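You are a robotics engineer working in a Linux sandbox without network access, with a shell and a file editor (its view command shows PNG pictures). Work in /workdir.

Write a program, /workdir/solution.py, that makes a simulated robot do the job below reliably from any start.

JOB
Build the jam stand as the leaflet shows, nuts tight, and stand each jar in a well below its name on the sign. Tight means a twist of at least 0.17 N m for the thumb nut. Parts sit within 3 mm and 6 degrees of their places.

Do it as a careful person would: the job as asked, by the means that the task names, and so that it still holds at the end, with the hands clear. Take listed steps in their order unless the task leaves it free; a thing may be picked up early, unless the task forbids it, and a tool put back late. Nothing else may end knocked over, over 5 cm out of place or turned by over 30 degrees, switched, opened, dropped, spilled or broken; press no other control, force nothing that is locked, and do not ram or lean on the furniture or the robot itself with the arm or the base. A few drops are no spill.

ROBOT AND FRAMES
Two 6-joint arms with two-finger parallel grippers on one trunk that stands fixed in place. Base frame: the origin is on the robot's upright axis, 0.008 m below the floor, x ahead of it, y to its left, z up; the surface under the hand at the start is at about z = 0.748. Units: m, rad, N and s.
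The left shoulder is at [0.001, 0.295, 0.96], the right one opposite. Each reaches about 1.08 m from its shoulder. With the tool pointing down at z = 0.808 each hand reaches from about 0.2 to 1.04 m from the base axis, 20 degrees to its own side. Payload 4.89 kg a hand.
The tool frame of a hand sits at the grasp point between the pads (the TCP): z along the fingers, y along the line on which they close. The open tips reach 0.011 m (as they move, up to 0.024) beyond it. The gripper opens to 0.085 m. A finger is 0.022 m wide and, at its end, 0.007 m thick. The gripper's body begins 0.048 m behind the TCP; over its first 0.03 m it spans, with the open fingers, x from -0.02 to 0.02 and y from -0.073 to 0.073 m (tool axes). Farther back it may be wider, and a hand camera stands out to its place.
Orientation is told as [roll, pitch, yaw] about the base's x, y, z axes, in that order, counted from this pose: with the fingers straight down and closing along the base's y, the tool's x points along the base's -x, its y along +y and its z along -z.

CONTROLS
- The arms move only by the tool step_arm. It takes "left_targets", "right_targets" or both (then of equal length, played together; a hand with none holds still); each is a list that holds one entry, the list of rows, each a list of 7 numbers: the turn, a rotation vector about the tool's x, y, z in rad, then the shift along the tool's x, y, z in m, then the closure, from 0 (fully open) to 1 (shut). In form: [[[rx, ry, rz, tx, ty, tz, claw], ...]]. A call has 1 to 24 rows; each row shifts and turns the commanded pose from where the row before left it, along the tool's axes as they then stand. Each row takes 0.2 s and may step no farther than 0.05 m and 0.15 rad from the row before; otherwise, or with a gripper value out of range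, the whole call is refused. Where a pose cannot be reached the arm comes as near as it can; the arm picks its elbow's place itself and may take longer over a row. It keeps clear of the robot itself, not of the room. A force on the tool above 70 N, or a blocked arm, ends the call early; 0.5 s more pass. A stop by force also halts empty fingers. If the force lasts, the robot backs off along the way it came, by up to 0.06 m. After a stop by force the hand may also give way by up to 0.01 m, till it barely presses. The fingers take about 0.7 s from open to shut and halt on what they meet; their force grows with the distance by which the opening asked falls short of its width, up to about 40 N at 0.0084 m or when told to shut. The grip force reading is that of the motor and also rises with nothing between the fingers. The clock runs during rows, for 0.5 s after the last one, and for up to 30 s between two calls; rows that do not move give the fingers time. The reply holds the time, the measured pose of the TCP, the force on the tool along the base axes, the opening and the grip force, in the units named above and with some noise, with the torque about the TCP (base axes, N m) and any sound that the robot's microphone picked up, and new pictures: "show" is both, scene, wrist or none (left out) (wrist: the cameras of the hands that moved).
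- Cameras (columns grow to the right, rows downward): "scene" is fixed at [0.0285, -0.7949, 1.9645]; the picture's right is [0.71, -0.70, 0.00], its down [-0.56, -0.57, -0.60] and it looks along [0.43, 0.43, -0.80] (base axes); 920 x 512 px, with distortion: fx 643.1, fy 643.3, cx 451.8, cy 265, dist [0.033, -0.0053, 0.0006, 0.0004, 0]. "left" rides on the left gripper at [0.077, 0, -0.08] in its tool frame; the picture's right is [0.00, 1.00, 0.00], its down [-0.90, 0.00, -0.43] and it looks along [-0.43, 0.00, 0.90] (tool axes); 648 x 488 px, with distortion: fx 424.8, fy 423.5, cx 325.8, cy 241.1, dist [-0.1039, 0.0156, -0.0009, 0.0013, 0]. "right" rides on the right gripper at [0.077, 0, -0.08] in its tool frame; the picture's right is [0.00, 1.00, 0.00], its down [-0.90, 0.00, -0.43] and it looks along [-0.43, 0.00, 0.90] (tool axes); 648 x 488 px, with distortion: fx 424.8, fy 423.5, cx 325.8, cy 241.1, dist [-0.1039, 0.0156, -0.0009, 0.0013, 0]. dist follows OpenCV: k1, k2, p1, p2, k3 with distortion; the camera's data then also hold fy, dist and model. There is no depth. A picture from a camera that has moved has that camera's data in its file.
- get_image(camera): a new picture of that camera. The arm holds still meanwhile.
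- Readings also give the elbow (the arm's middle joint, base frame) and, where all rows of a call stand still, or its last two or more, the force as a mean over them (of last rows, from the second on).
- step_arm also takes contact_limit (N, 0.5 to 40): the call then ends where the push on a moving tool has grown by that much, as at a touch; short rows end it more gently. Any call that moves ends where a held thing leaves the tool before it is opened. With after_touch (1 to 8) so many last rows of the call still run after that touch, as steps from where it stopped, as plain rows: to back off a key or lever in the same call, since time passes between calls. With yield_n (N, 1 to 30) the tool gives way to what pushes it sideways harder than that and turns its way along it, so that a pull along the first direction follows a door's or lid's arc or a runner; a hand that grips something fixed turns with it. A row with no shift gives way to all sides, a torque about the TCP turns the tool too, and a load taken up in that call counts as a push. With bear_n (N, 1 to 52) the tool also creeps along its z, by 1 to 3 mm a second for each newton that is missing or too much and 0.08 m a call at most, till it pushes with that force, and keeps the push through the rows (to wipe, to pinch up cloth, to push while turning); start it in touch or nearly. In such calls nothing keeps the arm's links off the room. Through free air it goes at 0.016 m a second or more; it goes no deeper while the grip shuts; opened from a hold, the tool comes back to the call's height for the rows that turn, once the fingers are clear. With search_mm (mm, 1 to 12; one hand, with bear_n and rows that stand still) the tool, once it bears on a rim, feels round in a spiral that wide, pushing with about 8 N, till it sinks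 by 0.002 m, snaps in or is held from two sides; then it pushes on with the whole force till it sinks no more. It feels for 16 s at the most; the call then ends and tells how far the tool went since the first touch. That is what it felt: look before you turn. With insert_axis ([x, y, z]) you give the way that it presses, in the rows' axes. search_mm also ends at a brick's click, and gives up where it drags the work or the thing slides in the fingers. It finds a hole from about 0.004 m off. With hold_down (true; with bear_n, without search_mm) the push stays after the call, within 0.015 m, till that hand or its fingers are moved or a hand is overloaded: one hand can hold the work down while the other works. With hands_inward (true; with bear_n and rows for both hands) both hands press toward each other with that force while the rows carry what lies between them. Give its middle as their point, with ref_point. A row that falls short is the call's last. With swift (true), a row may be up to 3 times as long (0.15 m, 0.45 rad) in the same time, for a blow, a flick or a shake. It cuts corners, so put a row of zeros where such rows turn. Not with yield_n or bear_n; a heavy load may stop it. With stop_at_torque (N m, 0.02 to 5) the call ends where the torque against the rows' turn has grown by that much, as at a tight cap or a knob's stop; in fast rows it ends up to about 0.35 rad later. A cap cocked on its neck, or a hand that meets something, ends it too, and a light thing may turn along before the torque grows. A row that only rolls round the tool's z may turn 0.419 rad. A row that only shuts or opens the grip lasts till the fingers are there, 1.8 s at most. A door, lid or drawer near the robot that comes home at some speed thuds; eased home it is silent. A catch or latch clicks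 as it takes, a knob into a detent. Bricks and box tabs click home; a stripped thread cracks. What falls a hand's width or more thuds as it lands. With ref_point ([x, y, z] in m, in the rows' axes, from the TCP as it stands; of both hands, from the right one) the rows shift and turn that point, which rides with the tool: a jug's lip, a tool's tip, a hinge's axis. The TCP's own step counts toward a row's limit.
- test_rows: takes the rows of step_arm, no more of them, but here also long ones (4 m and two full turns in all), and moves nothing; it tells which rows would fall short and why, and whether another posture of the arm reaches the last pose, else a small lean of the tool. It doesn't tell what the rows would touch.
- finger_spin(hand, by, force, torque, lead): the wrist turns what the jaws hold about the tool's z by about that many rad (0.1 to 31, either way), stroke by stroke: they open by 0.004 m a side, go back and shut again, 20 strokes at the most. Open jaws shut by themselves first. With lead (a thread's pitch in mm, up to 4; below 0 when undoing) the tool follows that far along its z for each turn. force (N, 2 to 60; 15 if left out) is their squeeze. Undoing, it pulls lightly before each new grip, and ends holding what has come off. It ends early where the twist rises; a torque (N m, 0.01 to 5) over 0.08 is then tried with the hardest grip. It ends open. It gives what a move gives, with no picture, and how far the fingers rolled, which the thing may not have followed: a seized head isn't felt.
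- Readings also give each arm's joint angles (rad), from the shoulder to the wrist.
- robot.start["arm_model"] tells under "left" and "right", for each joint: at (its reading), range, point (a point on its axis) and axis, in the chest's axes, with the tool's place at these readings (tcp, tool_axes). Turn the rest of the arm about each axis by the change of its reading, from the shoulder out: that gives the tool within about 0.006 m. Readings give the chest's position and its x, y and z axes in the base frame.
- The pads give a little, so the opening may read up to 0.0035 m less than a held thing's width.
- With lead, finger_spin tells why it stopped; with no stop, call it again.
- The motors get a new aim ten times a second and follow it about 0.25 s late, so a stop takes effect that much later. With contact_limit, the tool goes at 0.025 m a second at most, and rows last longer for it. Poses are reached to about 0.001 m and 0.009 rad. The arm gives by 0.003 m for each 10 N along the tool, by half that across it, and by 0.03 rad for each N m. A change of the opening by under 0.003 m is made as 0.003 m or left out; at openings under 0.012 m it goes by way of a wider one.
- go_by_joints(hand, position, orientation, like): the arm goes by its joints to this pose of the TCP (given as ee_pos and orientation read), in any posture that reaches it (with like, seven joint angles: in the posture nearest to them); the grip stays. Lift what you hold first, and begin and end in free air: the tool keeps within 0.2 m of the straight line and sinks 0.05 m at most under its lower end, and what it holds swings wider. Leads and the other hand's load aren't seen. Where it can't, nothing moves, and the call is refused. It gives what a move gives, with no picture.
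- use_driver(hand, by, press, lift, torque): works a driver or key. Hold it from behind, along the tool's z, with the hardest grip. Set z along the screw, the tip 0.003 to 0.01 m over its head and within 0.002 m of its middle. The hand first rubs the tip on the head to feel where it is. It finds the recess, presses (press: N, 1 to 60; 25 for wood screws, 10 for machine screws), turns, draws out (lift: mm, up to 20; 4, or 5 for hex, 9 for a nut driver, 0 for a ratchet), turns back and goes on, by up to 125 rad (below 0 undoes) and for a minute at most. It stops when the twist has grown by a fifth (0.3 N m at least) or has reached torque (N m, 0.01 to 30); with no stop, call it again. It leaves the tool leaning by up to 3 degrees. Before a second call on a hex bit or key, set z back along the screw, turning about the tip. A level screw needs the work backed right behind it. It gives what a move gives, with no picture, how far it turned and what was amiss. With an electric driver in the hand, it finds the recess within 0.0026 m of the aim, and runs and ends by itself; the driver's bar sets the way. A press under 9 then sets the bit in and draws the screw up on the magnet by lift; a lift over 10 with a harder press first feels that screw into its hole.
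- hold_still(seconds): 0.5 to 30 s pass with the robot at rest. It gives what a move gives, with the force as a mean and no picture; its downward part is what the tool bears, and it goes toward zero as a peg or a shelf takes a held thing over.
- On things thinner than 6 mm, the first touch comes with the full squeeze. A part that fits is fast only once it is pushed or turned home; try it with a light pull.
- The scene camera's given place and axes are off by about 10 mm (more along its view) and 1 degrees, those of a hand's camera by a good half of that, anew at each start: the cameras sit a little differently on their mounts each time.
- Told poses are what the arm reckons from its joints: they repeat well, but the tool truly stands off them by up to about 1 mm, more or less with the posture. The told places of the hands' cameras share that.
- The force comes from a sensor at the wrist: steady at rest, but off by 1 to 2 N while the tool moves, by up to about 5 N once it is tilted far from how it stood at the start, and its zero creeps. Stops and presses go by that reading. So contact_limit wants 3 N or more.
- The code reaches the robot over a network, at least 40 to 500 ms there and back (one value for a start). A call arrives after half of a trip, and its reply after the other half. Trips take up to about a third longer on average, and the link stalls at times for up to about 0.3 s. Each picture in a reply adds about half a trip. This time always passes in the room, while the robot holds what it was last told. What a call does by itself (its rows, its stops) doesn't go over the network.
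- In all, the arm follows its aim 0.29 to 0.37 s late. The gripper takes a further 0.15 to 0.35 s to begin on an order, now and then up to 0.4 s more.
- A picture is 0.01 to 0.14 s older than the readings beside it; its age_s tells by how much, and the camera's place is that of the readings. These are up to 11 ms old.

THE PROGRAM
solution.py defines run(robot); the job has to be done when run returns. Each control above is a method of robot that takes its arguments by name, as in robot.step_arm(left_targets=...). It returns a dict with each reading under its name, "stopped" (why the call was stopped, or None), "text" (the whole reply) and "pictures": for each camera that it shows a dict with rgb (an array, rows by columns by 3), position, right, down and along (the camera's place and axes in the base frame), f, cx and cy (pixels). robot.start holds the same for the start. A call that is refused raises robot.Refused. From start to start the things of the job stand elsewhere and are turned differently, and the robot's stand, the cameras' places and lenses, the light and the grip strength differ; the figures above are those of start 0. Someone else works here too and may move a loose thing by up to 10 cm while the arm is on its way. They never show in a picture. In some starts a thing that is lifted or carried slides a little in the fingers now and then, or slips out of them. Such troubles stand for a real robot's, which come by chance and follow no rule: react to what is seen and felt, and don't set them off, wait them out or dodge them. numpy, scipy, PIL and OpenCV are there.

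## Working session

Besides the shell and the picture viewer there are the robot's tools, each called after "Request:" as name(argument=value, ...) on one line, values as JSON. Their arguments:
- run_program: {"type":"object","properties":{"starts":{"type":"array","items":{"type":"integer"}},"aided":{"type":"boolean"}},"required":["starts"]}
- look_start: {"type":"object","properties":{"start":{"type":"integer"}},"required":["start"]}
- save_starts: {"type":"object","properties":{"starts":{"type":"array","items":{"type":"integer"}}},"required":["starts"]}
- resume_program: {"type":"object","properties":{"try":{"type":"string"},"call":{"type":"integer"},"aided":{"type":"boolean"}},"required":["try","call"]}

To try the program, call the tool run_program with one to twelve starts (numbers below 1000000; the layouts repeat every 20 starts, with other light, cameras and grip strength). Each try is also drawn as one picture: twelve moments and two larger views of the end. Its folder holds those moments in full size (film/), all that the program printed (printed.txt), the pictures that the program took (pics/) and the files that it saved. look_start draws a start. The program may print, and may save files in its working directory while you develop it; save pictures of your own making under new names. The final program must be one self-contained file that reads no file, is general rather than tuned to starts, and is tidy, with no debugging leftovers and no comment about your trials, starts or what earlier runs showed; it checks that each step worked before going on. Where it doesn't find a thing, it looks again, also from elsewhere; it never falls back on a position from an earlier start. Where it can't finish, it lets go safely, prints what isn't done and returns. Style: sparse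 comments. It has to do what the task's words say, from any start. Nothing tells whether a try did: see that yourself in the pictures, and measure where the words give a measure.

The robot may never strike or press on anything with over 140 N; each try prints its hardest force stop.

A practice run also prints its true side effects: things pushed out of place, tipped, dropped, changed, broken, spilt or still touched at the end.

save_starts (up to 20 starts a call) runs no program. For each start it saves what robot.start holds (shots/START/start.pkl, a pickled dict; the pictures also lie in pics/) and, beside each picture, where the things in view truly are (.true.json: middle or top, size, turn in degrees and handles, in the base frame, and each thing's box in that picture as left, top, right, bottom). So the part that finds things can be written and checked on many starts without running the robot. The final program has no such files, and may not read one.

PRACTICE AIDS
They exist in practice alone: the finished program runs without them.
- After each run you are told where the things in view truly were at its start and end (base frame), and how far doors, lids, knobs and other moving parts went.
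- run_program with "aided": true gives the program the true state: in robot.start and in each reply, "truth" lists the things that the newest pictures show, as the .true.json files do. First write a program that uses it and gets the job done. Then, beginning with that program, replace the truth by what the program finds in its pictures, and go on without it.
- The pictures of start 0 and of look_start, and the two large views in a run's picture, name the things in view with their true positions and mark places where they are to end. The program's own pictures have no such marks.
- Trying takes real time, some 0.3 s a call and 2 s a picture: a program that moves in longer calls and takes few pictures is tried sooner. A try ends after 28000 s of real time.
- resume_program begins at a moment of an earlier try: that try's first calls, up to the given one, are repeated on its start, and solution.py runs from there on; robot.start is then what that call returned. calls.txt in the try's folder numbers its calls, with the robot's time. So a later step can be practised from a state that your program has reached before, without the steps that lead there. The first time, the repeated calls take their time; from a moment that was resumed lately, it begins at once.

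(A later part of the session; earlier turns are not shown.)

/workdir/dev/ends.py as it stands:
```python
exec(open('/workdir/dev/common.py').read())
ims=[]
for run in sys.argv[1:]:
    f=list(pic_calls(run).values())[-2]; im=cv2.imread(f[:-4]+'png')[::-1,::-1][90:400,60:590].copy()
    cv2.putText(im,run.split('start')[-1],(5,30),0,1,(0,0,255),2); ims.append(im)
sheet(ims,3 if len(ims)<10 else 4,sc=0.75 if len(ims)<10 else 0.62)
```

View /tmp/m.png

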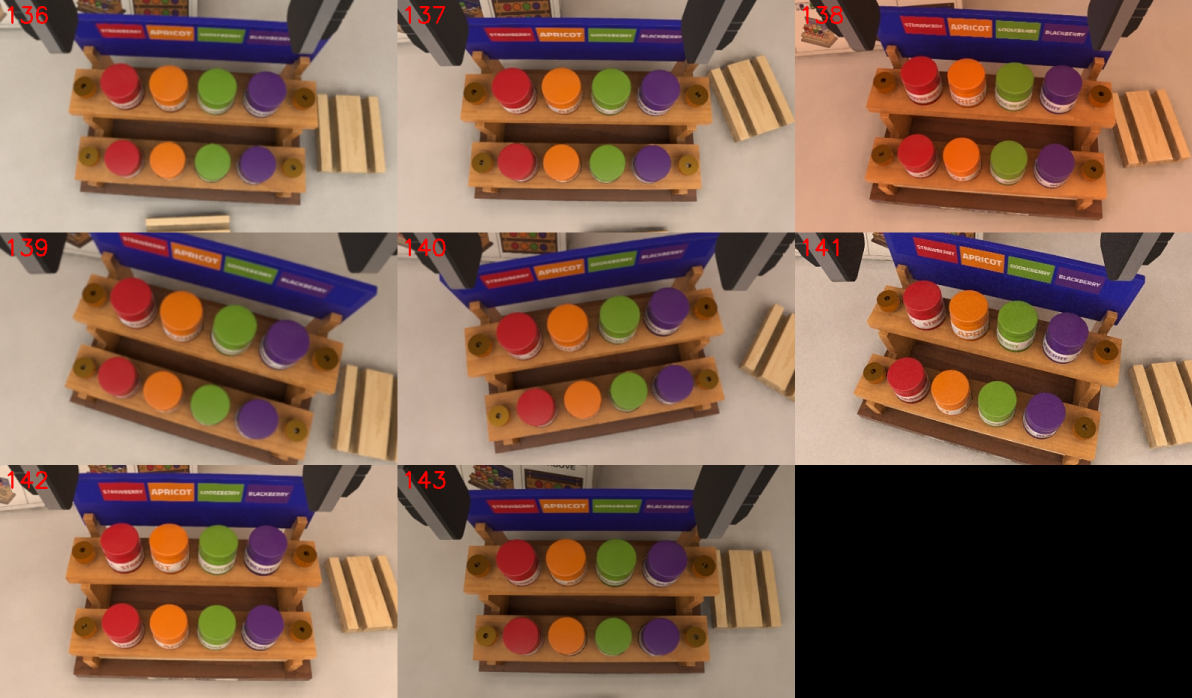

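Request:
run_program(starts=[5004,81206,333329,410,90013,7014,250005,999992])

```text
start 5004: the program ran to its end; ended at 2636 s after 830 calls; force stops 0; side effects: none; picture: runs/031_start5004/film.png
truly, at the start (base frame, m): stand plinth middle [0.837, 0.158, 0.746], turned 80.0 degrees; stepped cheek middle [0.81, -0.155, 0.808], turned -75.0 degrees; stepped cheek middle [0.797, -0.103, 0.808], turned -75.0 degrees; cross rail middle [0.625, 0.138, 0.754], turned -84.0 degrees; jam sign middle [0.665, 0.143, 0.783], turned -84.0 degrees; jar shelf middle [0.783, 0.387, 0.743], turned 7.0 degrees; jar shelf middle [0.812, 0.629, 0.743], turned -109.0 degrees; gooseberry jar middle [0.678, -0.053, 0.76], turned -88.0 degrees; apricot jar middle [0.783, -0.364, 0.76], turned 38.0 degrees; strawberry jar middle [0.655, -0.27, 0.76], turned 122.0 degrees; blackberry jar middle [0.598, 0.025, 0.76], turned -88.0 degrees; blackberry jar middle [0.607, -0.134, 0.76], turned 42.0 degrees; strawberry jar middle [1.037, -0.051, 0.76], turned 107.0 degrees; apricot jar middle [0.799, -0.273, 0.76], turned -137.0 degrees; gooseberry jar middle [0.951, -0.256, 0.76], turned 169.0 degrees; thumb nut middle [0.657, 0.582, 0.744], turned -65.0 degrees
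truly, at the end (base frame, m): stand plinth middle [0.837, 0.158, 0.746], turned 80.0 degrees; stepped cheek middle [0.814, 0.03, 0.811], turned 80.0 degrees; stepped cheek middle [0.859, 0.286, 0.811], turned 80.0 degrees; cross rail middle [0.911, 0.145, 0.78], turned 80.0 degrees; jam sign middle [0.762, 0.171, 0.894], turned 80.0 degrees; jar shelf middle [0.891, 0.148, 0.801], turned 80.0 degrees; jar shelf middle [0.816, 0.161, 0.851], turned -100.0 degrees; gooseberry jar middle [0.821, 0.188, 0.874], turned -70.0 degrees; apricot jar middle [0.886, 0.121, 0.824], turned 136.0 degrees; strawberry jar middle [0.801, 0.081, 0.874], turned 7.0 degrees; blackberry jar middle [0.831, 0.241, 0.874], turned -9.0 degrees; blackberry jar middle [0.905, 0.228, 0.824], turned 99.0 degrees; strawberry jar middle [0.876, 0.068, 0.824], turned -174.0 degrees; apricot jar middle [0.812, 0.134, 0.874], turned 139.0 degrees; gooseberry jar middle [0.896, 0.174, 0.824], turned -96.0 degrees; thumb nut middle [0.839, 0.289, 0.866], turned -110.0 degrees
lower right nut: the nut slipped out of the fingers
The stand is built and stocked.

start 81206: the program ran to its end; ended at 2301 s after 746 calls; force stops 0; side effects: none; picture: runs/031_start81206/film.png
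truly, at the start (base frame, m): stand plinth middle [0.783, 0.061, 0.749], turned -86.0 degrees; stepped cheek middle [0.907, -0.211, 0.812], turned -59.0 degrees; stepped cheek middle [0.879, -0.165, 0.812], turned -59.0 degrees; cross rail middle [0.504, 0.096, 0.752], turned -84.0 degrees; jam sign middle [0.598, 0.079, 0.787], turned -89.0 degrees; jar shelf middle [0.654, 0.529, 0.746], turned -15.0 degrees; jar shelf middle [0.717, 0.387, 0.746], turned 10.0 degrees; gooseberry jar middle [0.646, -0.31, 0.763], turned 164.0 degrees; apricot jar middle [0.555, -0.22, 0.763], turned -41.0 degrees; strawberry jar middle [0.627, -0.236, 0.763], turned -173.0 degrees; blackberry jar middle [0.685, -0.151, 0.763], turned 8.0 degrees; blackberry jar middle [0.889, -0.39, 0.763], turned -80.0 degrees; strawberry jar middle [0.566, -0.362, 0.763], turned -162.0 degrees; apricot jar middle [0.674, -0.43, 0.763], turned 6.0 degrees; gooseberry jar middle [0.784, -0.343, 0.763], turned -179.0 degrees; thumb nut middle [0.856, 0.277, 0.747], turned -32.0 degrees
truly, at the end (base frame, m): stand plinth middle [0.783, 0.061, 0.749], turned -86.0 degrees; stepped cheek middle [0.793, -0.068, 0.815], turned -86.0 degrees; stepped cheek middle [0.774, 0.191, 0.815], turned -86.0 degrees; cross rail middle [0.707, 0.056, 0.783], turned -86.0 degrees; jam sign middle [0.859, 0.067, 0.898], turned -86.0 degrees; jar shelf middle [0.804, 0.064, 0.854], turned -86.0 degrees; jar shelf middle [0.729, 0.057, 0.804], turned -86.0 degrees; gooseberry jar middle [0.731, 0.03, 0.827], turned -173.0 degrees; apricot jar middle [0.803, 0.09, 0.877], turned 7.0 degrees; strawberry jar middle [0.799, 0.144, 0.877], turned -167.0 degrees; blackberry jar middle [0.811, -0.018, 0.877], turned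 -21.0 degrees; blackberry jar middle [0.735, -0.023, 0.827], turned -15.0 degrees; strawberry jar middle [0.723, 0.138, 0.827], turned -100.0 degrees; apricot jar middle [0.727, 0.084, 0.827], turned 86.0 degrees; gooseberry jar middle [0.806, 0.037, 0.877], turned -114.0 degrees; thumb nut middle [0.795, 0.192, 0.869], turned -10.0 degrees
The stand is built and stocked.

start 333329: the program ran to its end; ended at 2573 s after 827 calls; force stops 0; side effects: none; picture: runs/031_start333329/film.png
truly, at the start (base frame, m): stand plinth middle [0.854, 0.006, 0.752], turned -89.0 degrees; stepped cheek middle [0.901, -0.273, 0.815], turned -95.0 degrees; stepped cheek middle [0.906, -0.219, 0.815], turned -95.0 degrees; cross rail middle [0.647, 0.018, 0.76], turned -87.0 degrees; jam sign middle [0.687, 0.021, 0.79], turned -87.0 degrees; jar shelf middle [0.776, 0.234, 0.749], turned 0.0 degrees; jar shelf middle [0.774, 0.329, 0.749], turned -1.0 degrees; gooseberry jar middle [0.607, -0.211, 0.766], turned -114.0 degrees; apricot jar middle [0.777, -0.349, 0.766], turned -102.0 degrees; strawberry jar middle [0.719, -0.471, 0.766], turned 142.0 degrees; blackberry jar middle [0.684, -0.256, 0.766], turned -25.0 degrees; blackberry jar middle [1.054, -0.322, 0.766], turned -178.0 degrees; strawberry jar middle [0.615, -0.399, 0.766], turned 65.0 degrees; apricot jar middle [0.921, -0.438, 0.766], turned 110.0 degrees; gooseberry jar middle [0.885, -0.346, 0.766], turned -53.0 degrees; thumb nut middle [0.837, 0.435, 0.75], turned 64.0 degrees
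truly, at the end (base frame, m): stand plinth middle [0.854, 0.007, 0.752], turned -89.0 degrees; stepped cheek middle [0.856, -0.123, 0.818], turned -90.0 degrees; stepped cheek middle [0.852, 0.137, 0.818], turned -89.0 degrees; cross rail middle [0.778, 0.006, 0.786], turned -89.0 degrees; jam sign middle [0.93, 0.007, 0.901], turned -89.0 degrees; jar shelf middle [0.799, 0.006, 0.807], turned -89.0 degrees; jar shelf middle [0.876, 0.007, 0.857], turned -89.0 degrees; gooseberry jar middle [0.876, -0.021, 0.88], turned -128.0 degrees; apricot jar middle [0.876, 0.035, 0.88], turned -41.0 degrees; strawberry jar middle [0.798, 0.087, 0.83], turned -143.0 degrees; blackberry jar middle [0.801, -0.076, 0.83], turned -41.0 degrees; blackberry jar middle [0.877, -0.074, 0.88], turned -129.0 degrees; strawberry jar middle [0.875, 0.088, 0.88], turned 51.0 degrees; apricot jar middle [0.799, 0.032, 0.83], turned -175.0 degrees; gooseberry jar middle [0.8, -0.022, 0.83], turned -37.0 degrees; thumb nut middle [0.873, 0.137, 0.872], turned 21.0 degrees
The stand is built and stocked.

start 410: the program ran to its end; ended at 2922 s after 930 calls; force stops 0; side effects: none; picture: runs/031_start410/film.png
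truly, at the start (base frame, m): stand plinth middle [0.819, 0.174, 0.745], turned -90.0 degrees; stepped cheek middle [0.948, -0.116, 0.808], turned -75.0 degrees; stepped cheek middle [0.934, -0.064, 0.808], turned -75.0 degrees; cross rail middle [0.612, 0.154, 0.753], turned -79.0 degrees; jam sign middle [0.652, 0.161, 0.783], turned -79.0 degrees; jar shelf middle [0.716, 0.4, 0.742], turned 6.0 degrees; jar shelf middle [0.738, 0.48, 0.742], turned 6.0 degrees; gooseberry jar middle [0.648, -0.104, 0.759], turned -175.0 degrees; apricot jar middle [0.705, -0.18, 0.759], turned -80.0 degrees; strawberry jar middle [0.678, -0.254, 0.759], turned 167.0 degrees; blackberry jar middle [0.645, -0.035, 0.759], turned -14.0 degrees; blackberry jar middle [0.829, -0.277, 0.759], turned 100.0 degrees; strawberry jar middle [0.729, -0.074, 0.759], turned 121.0 degrees; apricot jar middle [0.985, -0.198, 0.759], turned -102.0 degrees; gooseberry jar middle [0.904, -0.313, 0.759], turned -85.0 degrees; thumb nut middle [0.641, 0.596, 0.743], turned 58.0 degrees
truly, at the end (base frame, m): stand plinth middle [0.819, 0.173, 0.745], turned -91.0 degrees; stepped cheek middle [0.818, 0.043, 0.811], turned -91.0 degrees; stepped cheek middle [0.82, 0.303, 0.811], turned -90.0 degrees; cross rail middle [0.743, 0.174, 0.779], turned -90.0 degrees; jam sign middle [0.896, 0.172, 0.894], turned -90.0 degrees; jar shelf middle [0.764, 0.174, 0.8], turned -90.0 degrees; jar shelf middle [0.84, 0.174, 0.85], turned -90.0 degrees; gooseberry jar middle [0.84, 0.146, 0.873], turned 154.0 degrees; apricot jar middle [0.84, 0.201, 0.873], turned -113.0 degrees; strawberry jar middle [0.764, 0.254, 0.823], turned 151.0 degrees; blackberry jar middle [0.84, 0.092, 0.873], turned -30.0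 degrees; blackberry jar middle [0.764, 0.093, 0.823], turned 146.0 degrees; strawberry jar middle [0.842, 0.254, 0.873], turned 104.0 degrees; apricot jar middle [0.764, 0.201, 0.823], turned -71.0 degrees; gooseberry jar middle [0.764, 0.147, 0.823], turned -26.0 degrees; thumb nut middle [0.763, 0.044, 0.815], turned 77.0 degrees
rail: the rail slipped out of the fingers
lower right nut: the nut slipped out of the fingers
upper right nut: the nut slipped out of the fingers
The stand is built and stocked.

start 90013: the program ran to its end; ended at 2442 s after 780 calls; force stops 0; side effects: none; picture: runs/031_start90013/film.png
truly, at the start (base frame, m): stand plinth middle [0.701, -0.023, 0.758], turned -91.0 degrees; stepped cheek middle [0.706, -0.299, 0.82], turned -77.0 degrees; stepped cheek middle [0.694, -0.246, 0.82], turned -77.0 degrees; cross rail middle [0.489, -0.09, 0.766], turned -86.0 degrees; jam sign middle [0.529, -0.087, 0.795], turned -86.0 degrees; jar shelf middle [0.599, 0.203, 0.755], turned 6.0 degrees; jar shelf middle [0.608, 0.295, 0.755], turned 0.0 degrees; gooseberry jar middle [0.448, -0.277, 0.772], turned -96.0 degrees; apricot jar middle [0.439, -0.191, 0.772], turned 173.0 degrees; strawberry jar middle [0.508, -0.367, 0.772], turned 87.0 degrees; blackberry jar middle [0.612, -0.41, 0.772], turned -8.0 degrees; blackberry jar middle [0.589, -0.523, 0.772], turned -169.0 degrees; strawberry jar middle [0.719, -0.512, 0.772], turned 84.0 degrees; apricot jar middle [0.686, -0.373, 0.772], turned -1.0 degrees; gooseberry jar middle [0.852, -0.384, 0.772], turned -30.0 degrees; thumb nut middle [0.633, 0.437, 0.756], turned 96.0 degrees
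truly, at the end (base frame, m): stand plinth middle [0.701, -0.023, 0.758], turned -91.0 degrees; stepped cheek middle [0.698, -0.153, 0.823], turned -92.0 degrees; stepped cheek middle [0.704, 0.107, 0.823], turned -92.0 degrees; cross rail middle [0.625, -0.02, 0.792], turned -91.0 degrees; jam sign middle [0.777, -0.025, 0.906], turned -91.0 degrees; jar shelf middle [0.646, -0.021, 0.813], turned -91.0 degrees; jar shelf middle [0.722, -0.023, 0.863], turned -91.0 degrees; gooseberry jar middle [0.721, -0.05, 0.886], turned -24.0 degrees; apricot jar middle [0.722, 0.004, 0.886], turned -158.0 degrees; strawberry jar middle [0.724, 0.057, 0.886], turned 71.0 degrees; blackberry jar middle [0.72, -0.104, 0.886], turned 58.0 degrees; blackberry jar middle [0.643, -0.101, 0.836], turned -81.0 degrees; strawberry jar middle [0.649, 0.06, 0.836], turned 157.0 degrees; apricot jar middle [0.646, 0.006, 0.836], turned 43.0 degrees; gooseberry jar middle [0.645, -0.048, 0.836], turned 30.0 degrees; thumb nut middle [0.643, -0.152, 0.828], turned 28.0 degrees
lower left nut: the nut was not between the fingers
The stand is built and stocked.

start 7014: the program ran to its end; ended at 2190 s after 747 calls; force stops 0; side effects: none; picture: runs/031_start7014/film.png
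truly, at the start (base frame, m): stand plinth middle [0.854, -0.034, 0.755], turned -95.0 degrees; stepped cheek middle [0.918, -0.343, 0.818], turned -83.0 degrees; stepped cheek middle [0.912, -0.289, 0.818], turned -83.0 degrees; cross rail middle [0.656, -0.041, 0.763], turned -93.0 degrees; jam sign middle [0.696, -0.043, 0.793], turned -93.0 degrees; jar shelf middle [0.809, 0.231, 0.752], turned 17.0 degrees; jar shelf middle [0.875, 0.48, 0.752], turned 3.0 degrees; gooseberry jar middle [0.702, -0.365, 0.769], turned -178.0 degrees; apricot jar middle [0.853, -0.507, 0.769], turned -77.0 degrees; strawberry jar middle [0.611, -0.422, 0.769], turned 139.0 degrees; blackberry jar middle [0.673, -0.537, 0.769], turned 128.0 degrees; blackberry jar middle [0.731, -0.281, 0.769], turned 44.0 degrees; strawberry jar middle [0.764, -0.531, 0.769], turned -20.0 degrees; apricot jar middle [0.773, -0.407, 0.769], turned 48.0 degrees; gooseberry jar middle [0.946, -0.479, 0.769], turned 118.0 degrees; thumb nut middle [0.601, 0.301, 0.753], turned 117.0 degrees
truly, at the end (base frame, m): stand plinth middle [0.854, -0.034, 0.755], turned -96.0 degrees; stepped cheek middle [0.841, -0.163, 0.821], turned -96.0 degrees; stepped cheek middle [0.866, 0.095, 0.821], turned -96.0 degrees; cross rail middle [0.778, -0.027, 0.789], turned -96.0 degrees; jam sign middle [0.929, -0.042, 0.904], turned -96.0 degrees; jar shelf middle [0.799, -0.029, 0.81], turned -96.0 degrees; jar shelf middle [0.874, -0.036, 0.86], turned -96.0 degrees; gooseberry jar middle [0.872, -0.063, 0.883], turned 144.0 degrees; apricot jar middle [0.802, -0.002, 0.833], turned -8.0 degrees; strawberry jar middle [0.882, 0.045, 0.883], turned 133.0 degrees; blackberry jar middle [0.791, -0.109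, 0.833], turned -151.0 degrees; blackberry jar middle [0.867, -0.117, 0.883], turned 83.0 degrees; strawberry jar middle [0.807, 0.052, 0.833], turned 49.0 degrees; apricot jar middle [0.877, -0.009, 0.883], turned 118.0 degrees; gooseberry jar middle [0.796, -0.056, 0.833], turned 158.0 degrees; thumb nut middle [0.862, -0.166, 0.875], turned 66.0 degrees
The stand is built and stocked.

start 250005: the program ran to its end; ended at 2482 s after 791 calls; force stops 0; side effects: none; picture: runs/031_start250005/film.png
truly, at the start (base frame, m): stand plinth middle [0.829, -0.188, 0.757], turned -99.0 degrees; stepped cheek middle [0.856, -0.497, 0.82], turned -88.0 degrees; stepped cheek middle [0.854, -0.443, 0.82], turned -88.0 degrees; cross rail middle [0.632, -0.185, 0.765], turned -89.0 degrees; jam sign middle [0.672, -0.184, 0.795], turned -89.0 degrees; jar shelf middle [0.778, 0.059, 0.754], turned -6.0 degrees; jar shelf middle [0.744, 0.155, 0.754], turned -4.0 degrees; gooseberry jar middle [0.53, -0.303, 0.771], turned -42.0 degrees; apricot jar middle [0.562, -0.387, 0.771], turned -174.0 degrees; strawberry jar middle [0.681, -0.659, 0.771], turned 132.0 degrees; blackberry jar middle [0.642, -0.428, 0.771], turned 11.0 degrees; blackberry jar middle [0.561, -0.521, 0.771], turned 47.0 degrees; strawberry jar middle [0.609, -0.642, 0.771], turned 168.0 degrees; apricot jar middle [0.693, -0.571, 0.771], turned -48.0 degrees; gooseberry jar middle [0.892, -0.593, 0.771], turned 61.0 degrees; thumb nut middle [0.699, 0.234, 0.755], turned 65.0 degrees
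truly, at the end (base frame, m): stand plinth middle [0.829, -0.188, 0.757], turned -99.0 degrees; stepped cheek middle [0.81, -0.316, 0.823], turned -99.0 degrees; stepped cheek middle [0.848, -0.06, 0.823], turned -99.0 degrees; cross rail middle [0.754, -0.176, 0.791], turned -99.0 degrees; jam sign middle [0.904, -0.199, 0.906], turned -99.0 degrees; jar shelf middle [0.775, -0.179, 0.812], turned 81.0 degrees; jar shelf middle [0.85, -0.192, 0.862], turned 81.0 degrees; gooseberry jar middle [0.846, -0.218, 0.885], turned -94.0 degrees; apricot jar middle [0.854, -0.165, 0.885], turned 135.0 degrees; strawberry jar middle [0.862, -0.112, 0.885], turned 109.0 degrees; blackberry jar middle [0.838, -0.272, 0.885], turned 63.0 degrees; blackberry jar middle [0.763, -0.259, 0.835], turned 130.0 degrees; strawberry jar middle [0.787, -0.099, 0.835], turned -111.0 degrees; apricot jar middle [0.779, -0.152, 0.835], turned -14.0 degrees; gooseberry jar middle [0.771, -0.205, 0.835], turned 130.0 degrees; thumb nut middle [0.755, -0.308, 0.827], turned 7.0 degrees
The stand is built and stocked.

start 999992: the program ran to its end; ended at 2400 s after 864 calls; force stops 0; side effects: none; picture: runs/031_start999992/film.png
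truly, at the start (base frame, m): stand plinth middle [0.836, 0.087, 0.748], turned -85.0 degrees; stepped cheek middle [0.816, -0.222, 0.811], turned -74.0 degrees; stepped cheek middle [0.801, -0.17, 0.811], turned -74.0 degrees; cross rail middle [0.617, 0.106, 0.756], turned -95.0 degrees; jam sign middle [0.657, 0.103, 0.786], turned -95.0 degrees; jar shelf middle [0.786, 0.316, 0.745], turned -5.0 degrees; jar shelf middle [0.752, 0.425, 0.745], turned 1.0 degrees; gooseberry jar middle [0.663, -0.129, 0.762], turned 26.0 degrees; apricot jar middle [0.642, -0.371, 0.762], turned 51.0 degrees; strawberry jar middle [0.726, -0.34, 0.762], turned -71.0 degrees; blackberry jar middle [0.653, -0.246, 0.762], turned 178.0 degrees; blackberry jar middle [0.828, -0.308, 0.762], turned 15.0 degrees; strawberry jar middle [0.583, -0.272, 0.762], turned -85.0 degrees; apricot jar middle [0.902, -0.379, 0.762], turned -149.0 degrees; gooseberry jar middle [0.99, -0.129, 0.762], turned -28.0 degrees; thumb nut middle [0.773, 0.584, 0.746], turned -61.0 degrees
truly, at the end (base frame, m): stand plinth middle [0.836, 0.087, 0.748], turned -84.0 degrees; stepped cheek middle [0.848, -0.043, 0.814], turned -85.0 degrees; stepped cheek middle [0.823, 0.216, 0.814], turned -84.0 degrees; cross rail middle [0.759, 0.08, 0.782], turned -84.0 degrees; jam sign middle [0.911, 0.094, 0.897], turned -84.0 degrees; jar shelf middle [0.78, 0.082, 0.803], turned -84.0 degrees; jar shelf middle [0.855, 0.089, 0.853], turned -84.0 degrees; gooseberry jar middle [0.783, 0.055, 0.826], turned 32.0 degrees; apricot jar middle [0.777, 0.109, 0.826], turned 131.0 degrees; strawberry jar middle [0.772, 0.162, 0.826], turned -21.0 degrees; blackberry jar middle [0.788, 0.001, 0.826], turned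 169.0 degrees; blackberry jar middle [0.863, 0.009, 0.876], turned 81.0 degrees; strawberry jar middle [0.847, 0.169, 0.876], turned -79.0 degrees; apricot jar middle [0.852, 0.117, 0.876], turned -84.0 degrees; gooseberry jar middle [0.858, 0.063, 0.876], turned -25.0 degrees; thumb nut middle [0.869, -0.041, 0.868], turned -130.0 degrees
The stand is built and stocked.
```

```bash
cd /workdir; cmp solution.py /tmp/final_030.py && cmp solution.py runs/031_start410/solution.py && echo same; cat runs/03[01]_*/printed.txt | sort | uniq -c; python dev/ends.py runs/031_*
```

```text
same
     16 The stand is built and stocked.
      1 lower left nut: the nut was not between the fingers
      2 lower right nut: the nut slipped out of the fingers
      2 rail: the rail slipped out of the fingers
      1 upper apricot jar: the apricot is not where it was
      1 upper blackberry jar: the blackberry is not where it was
      1 upper right nut: the nut slipped out of the fingers
```

View /tmp/m.png

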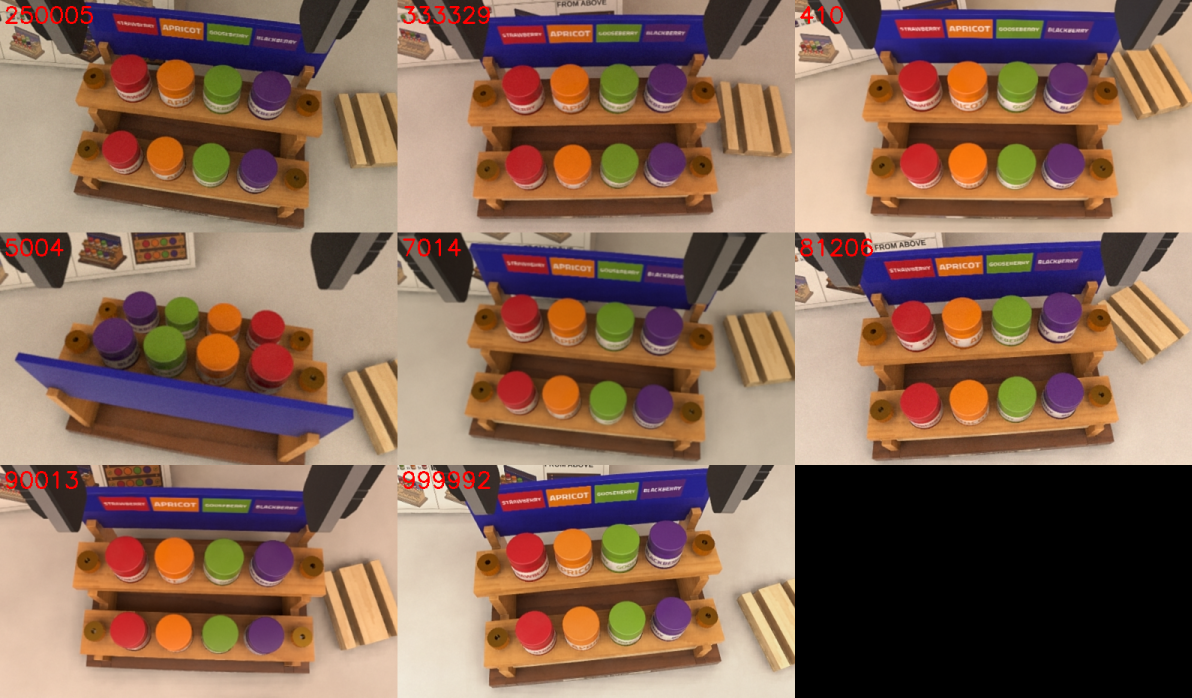

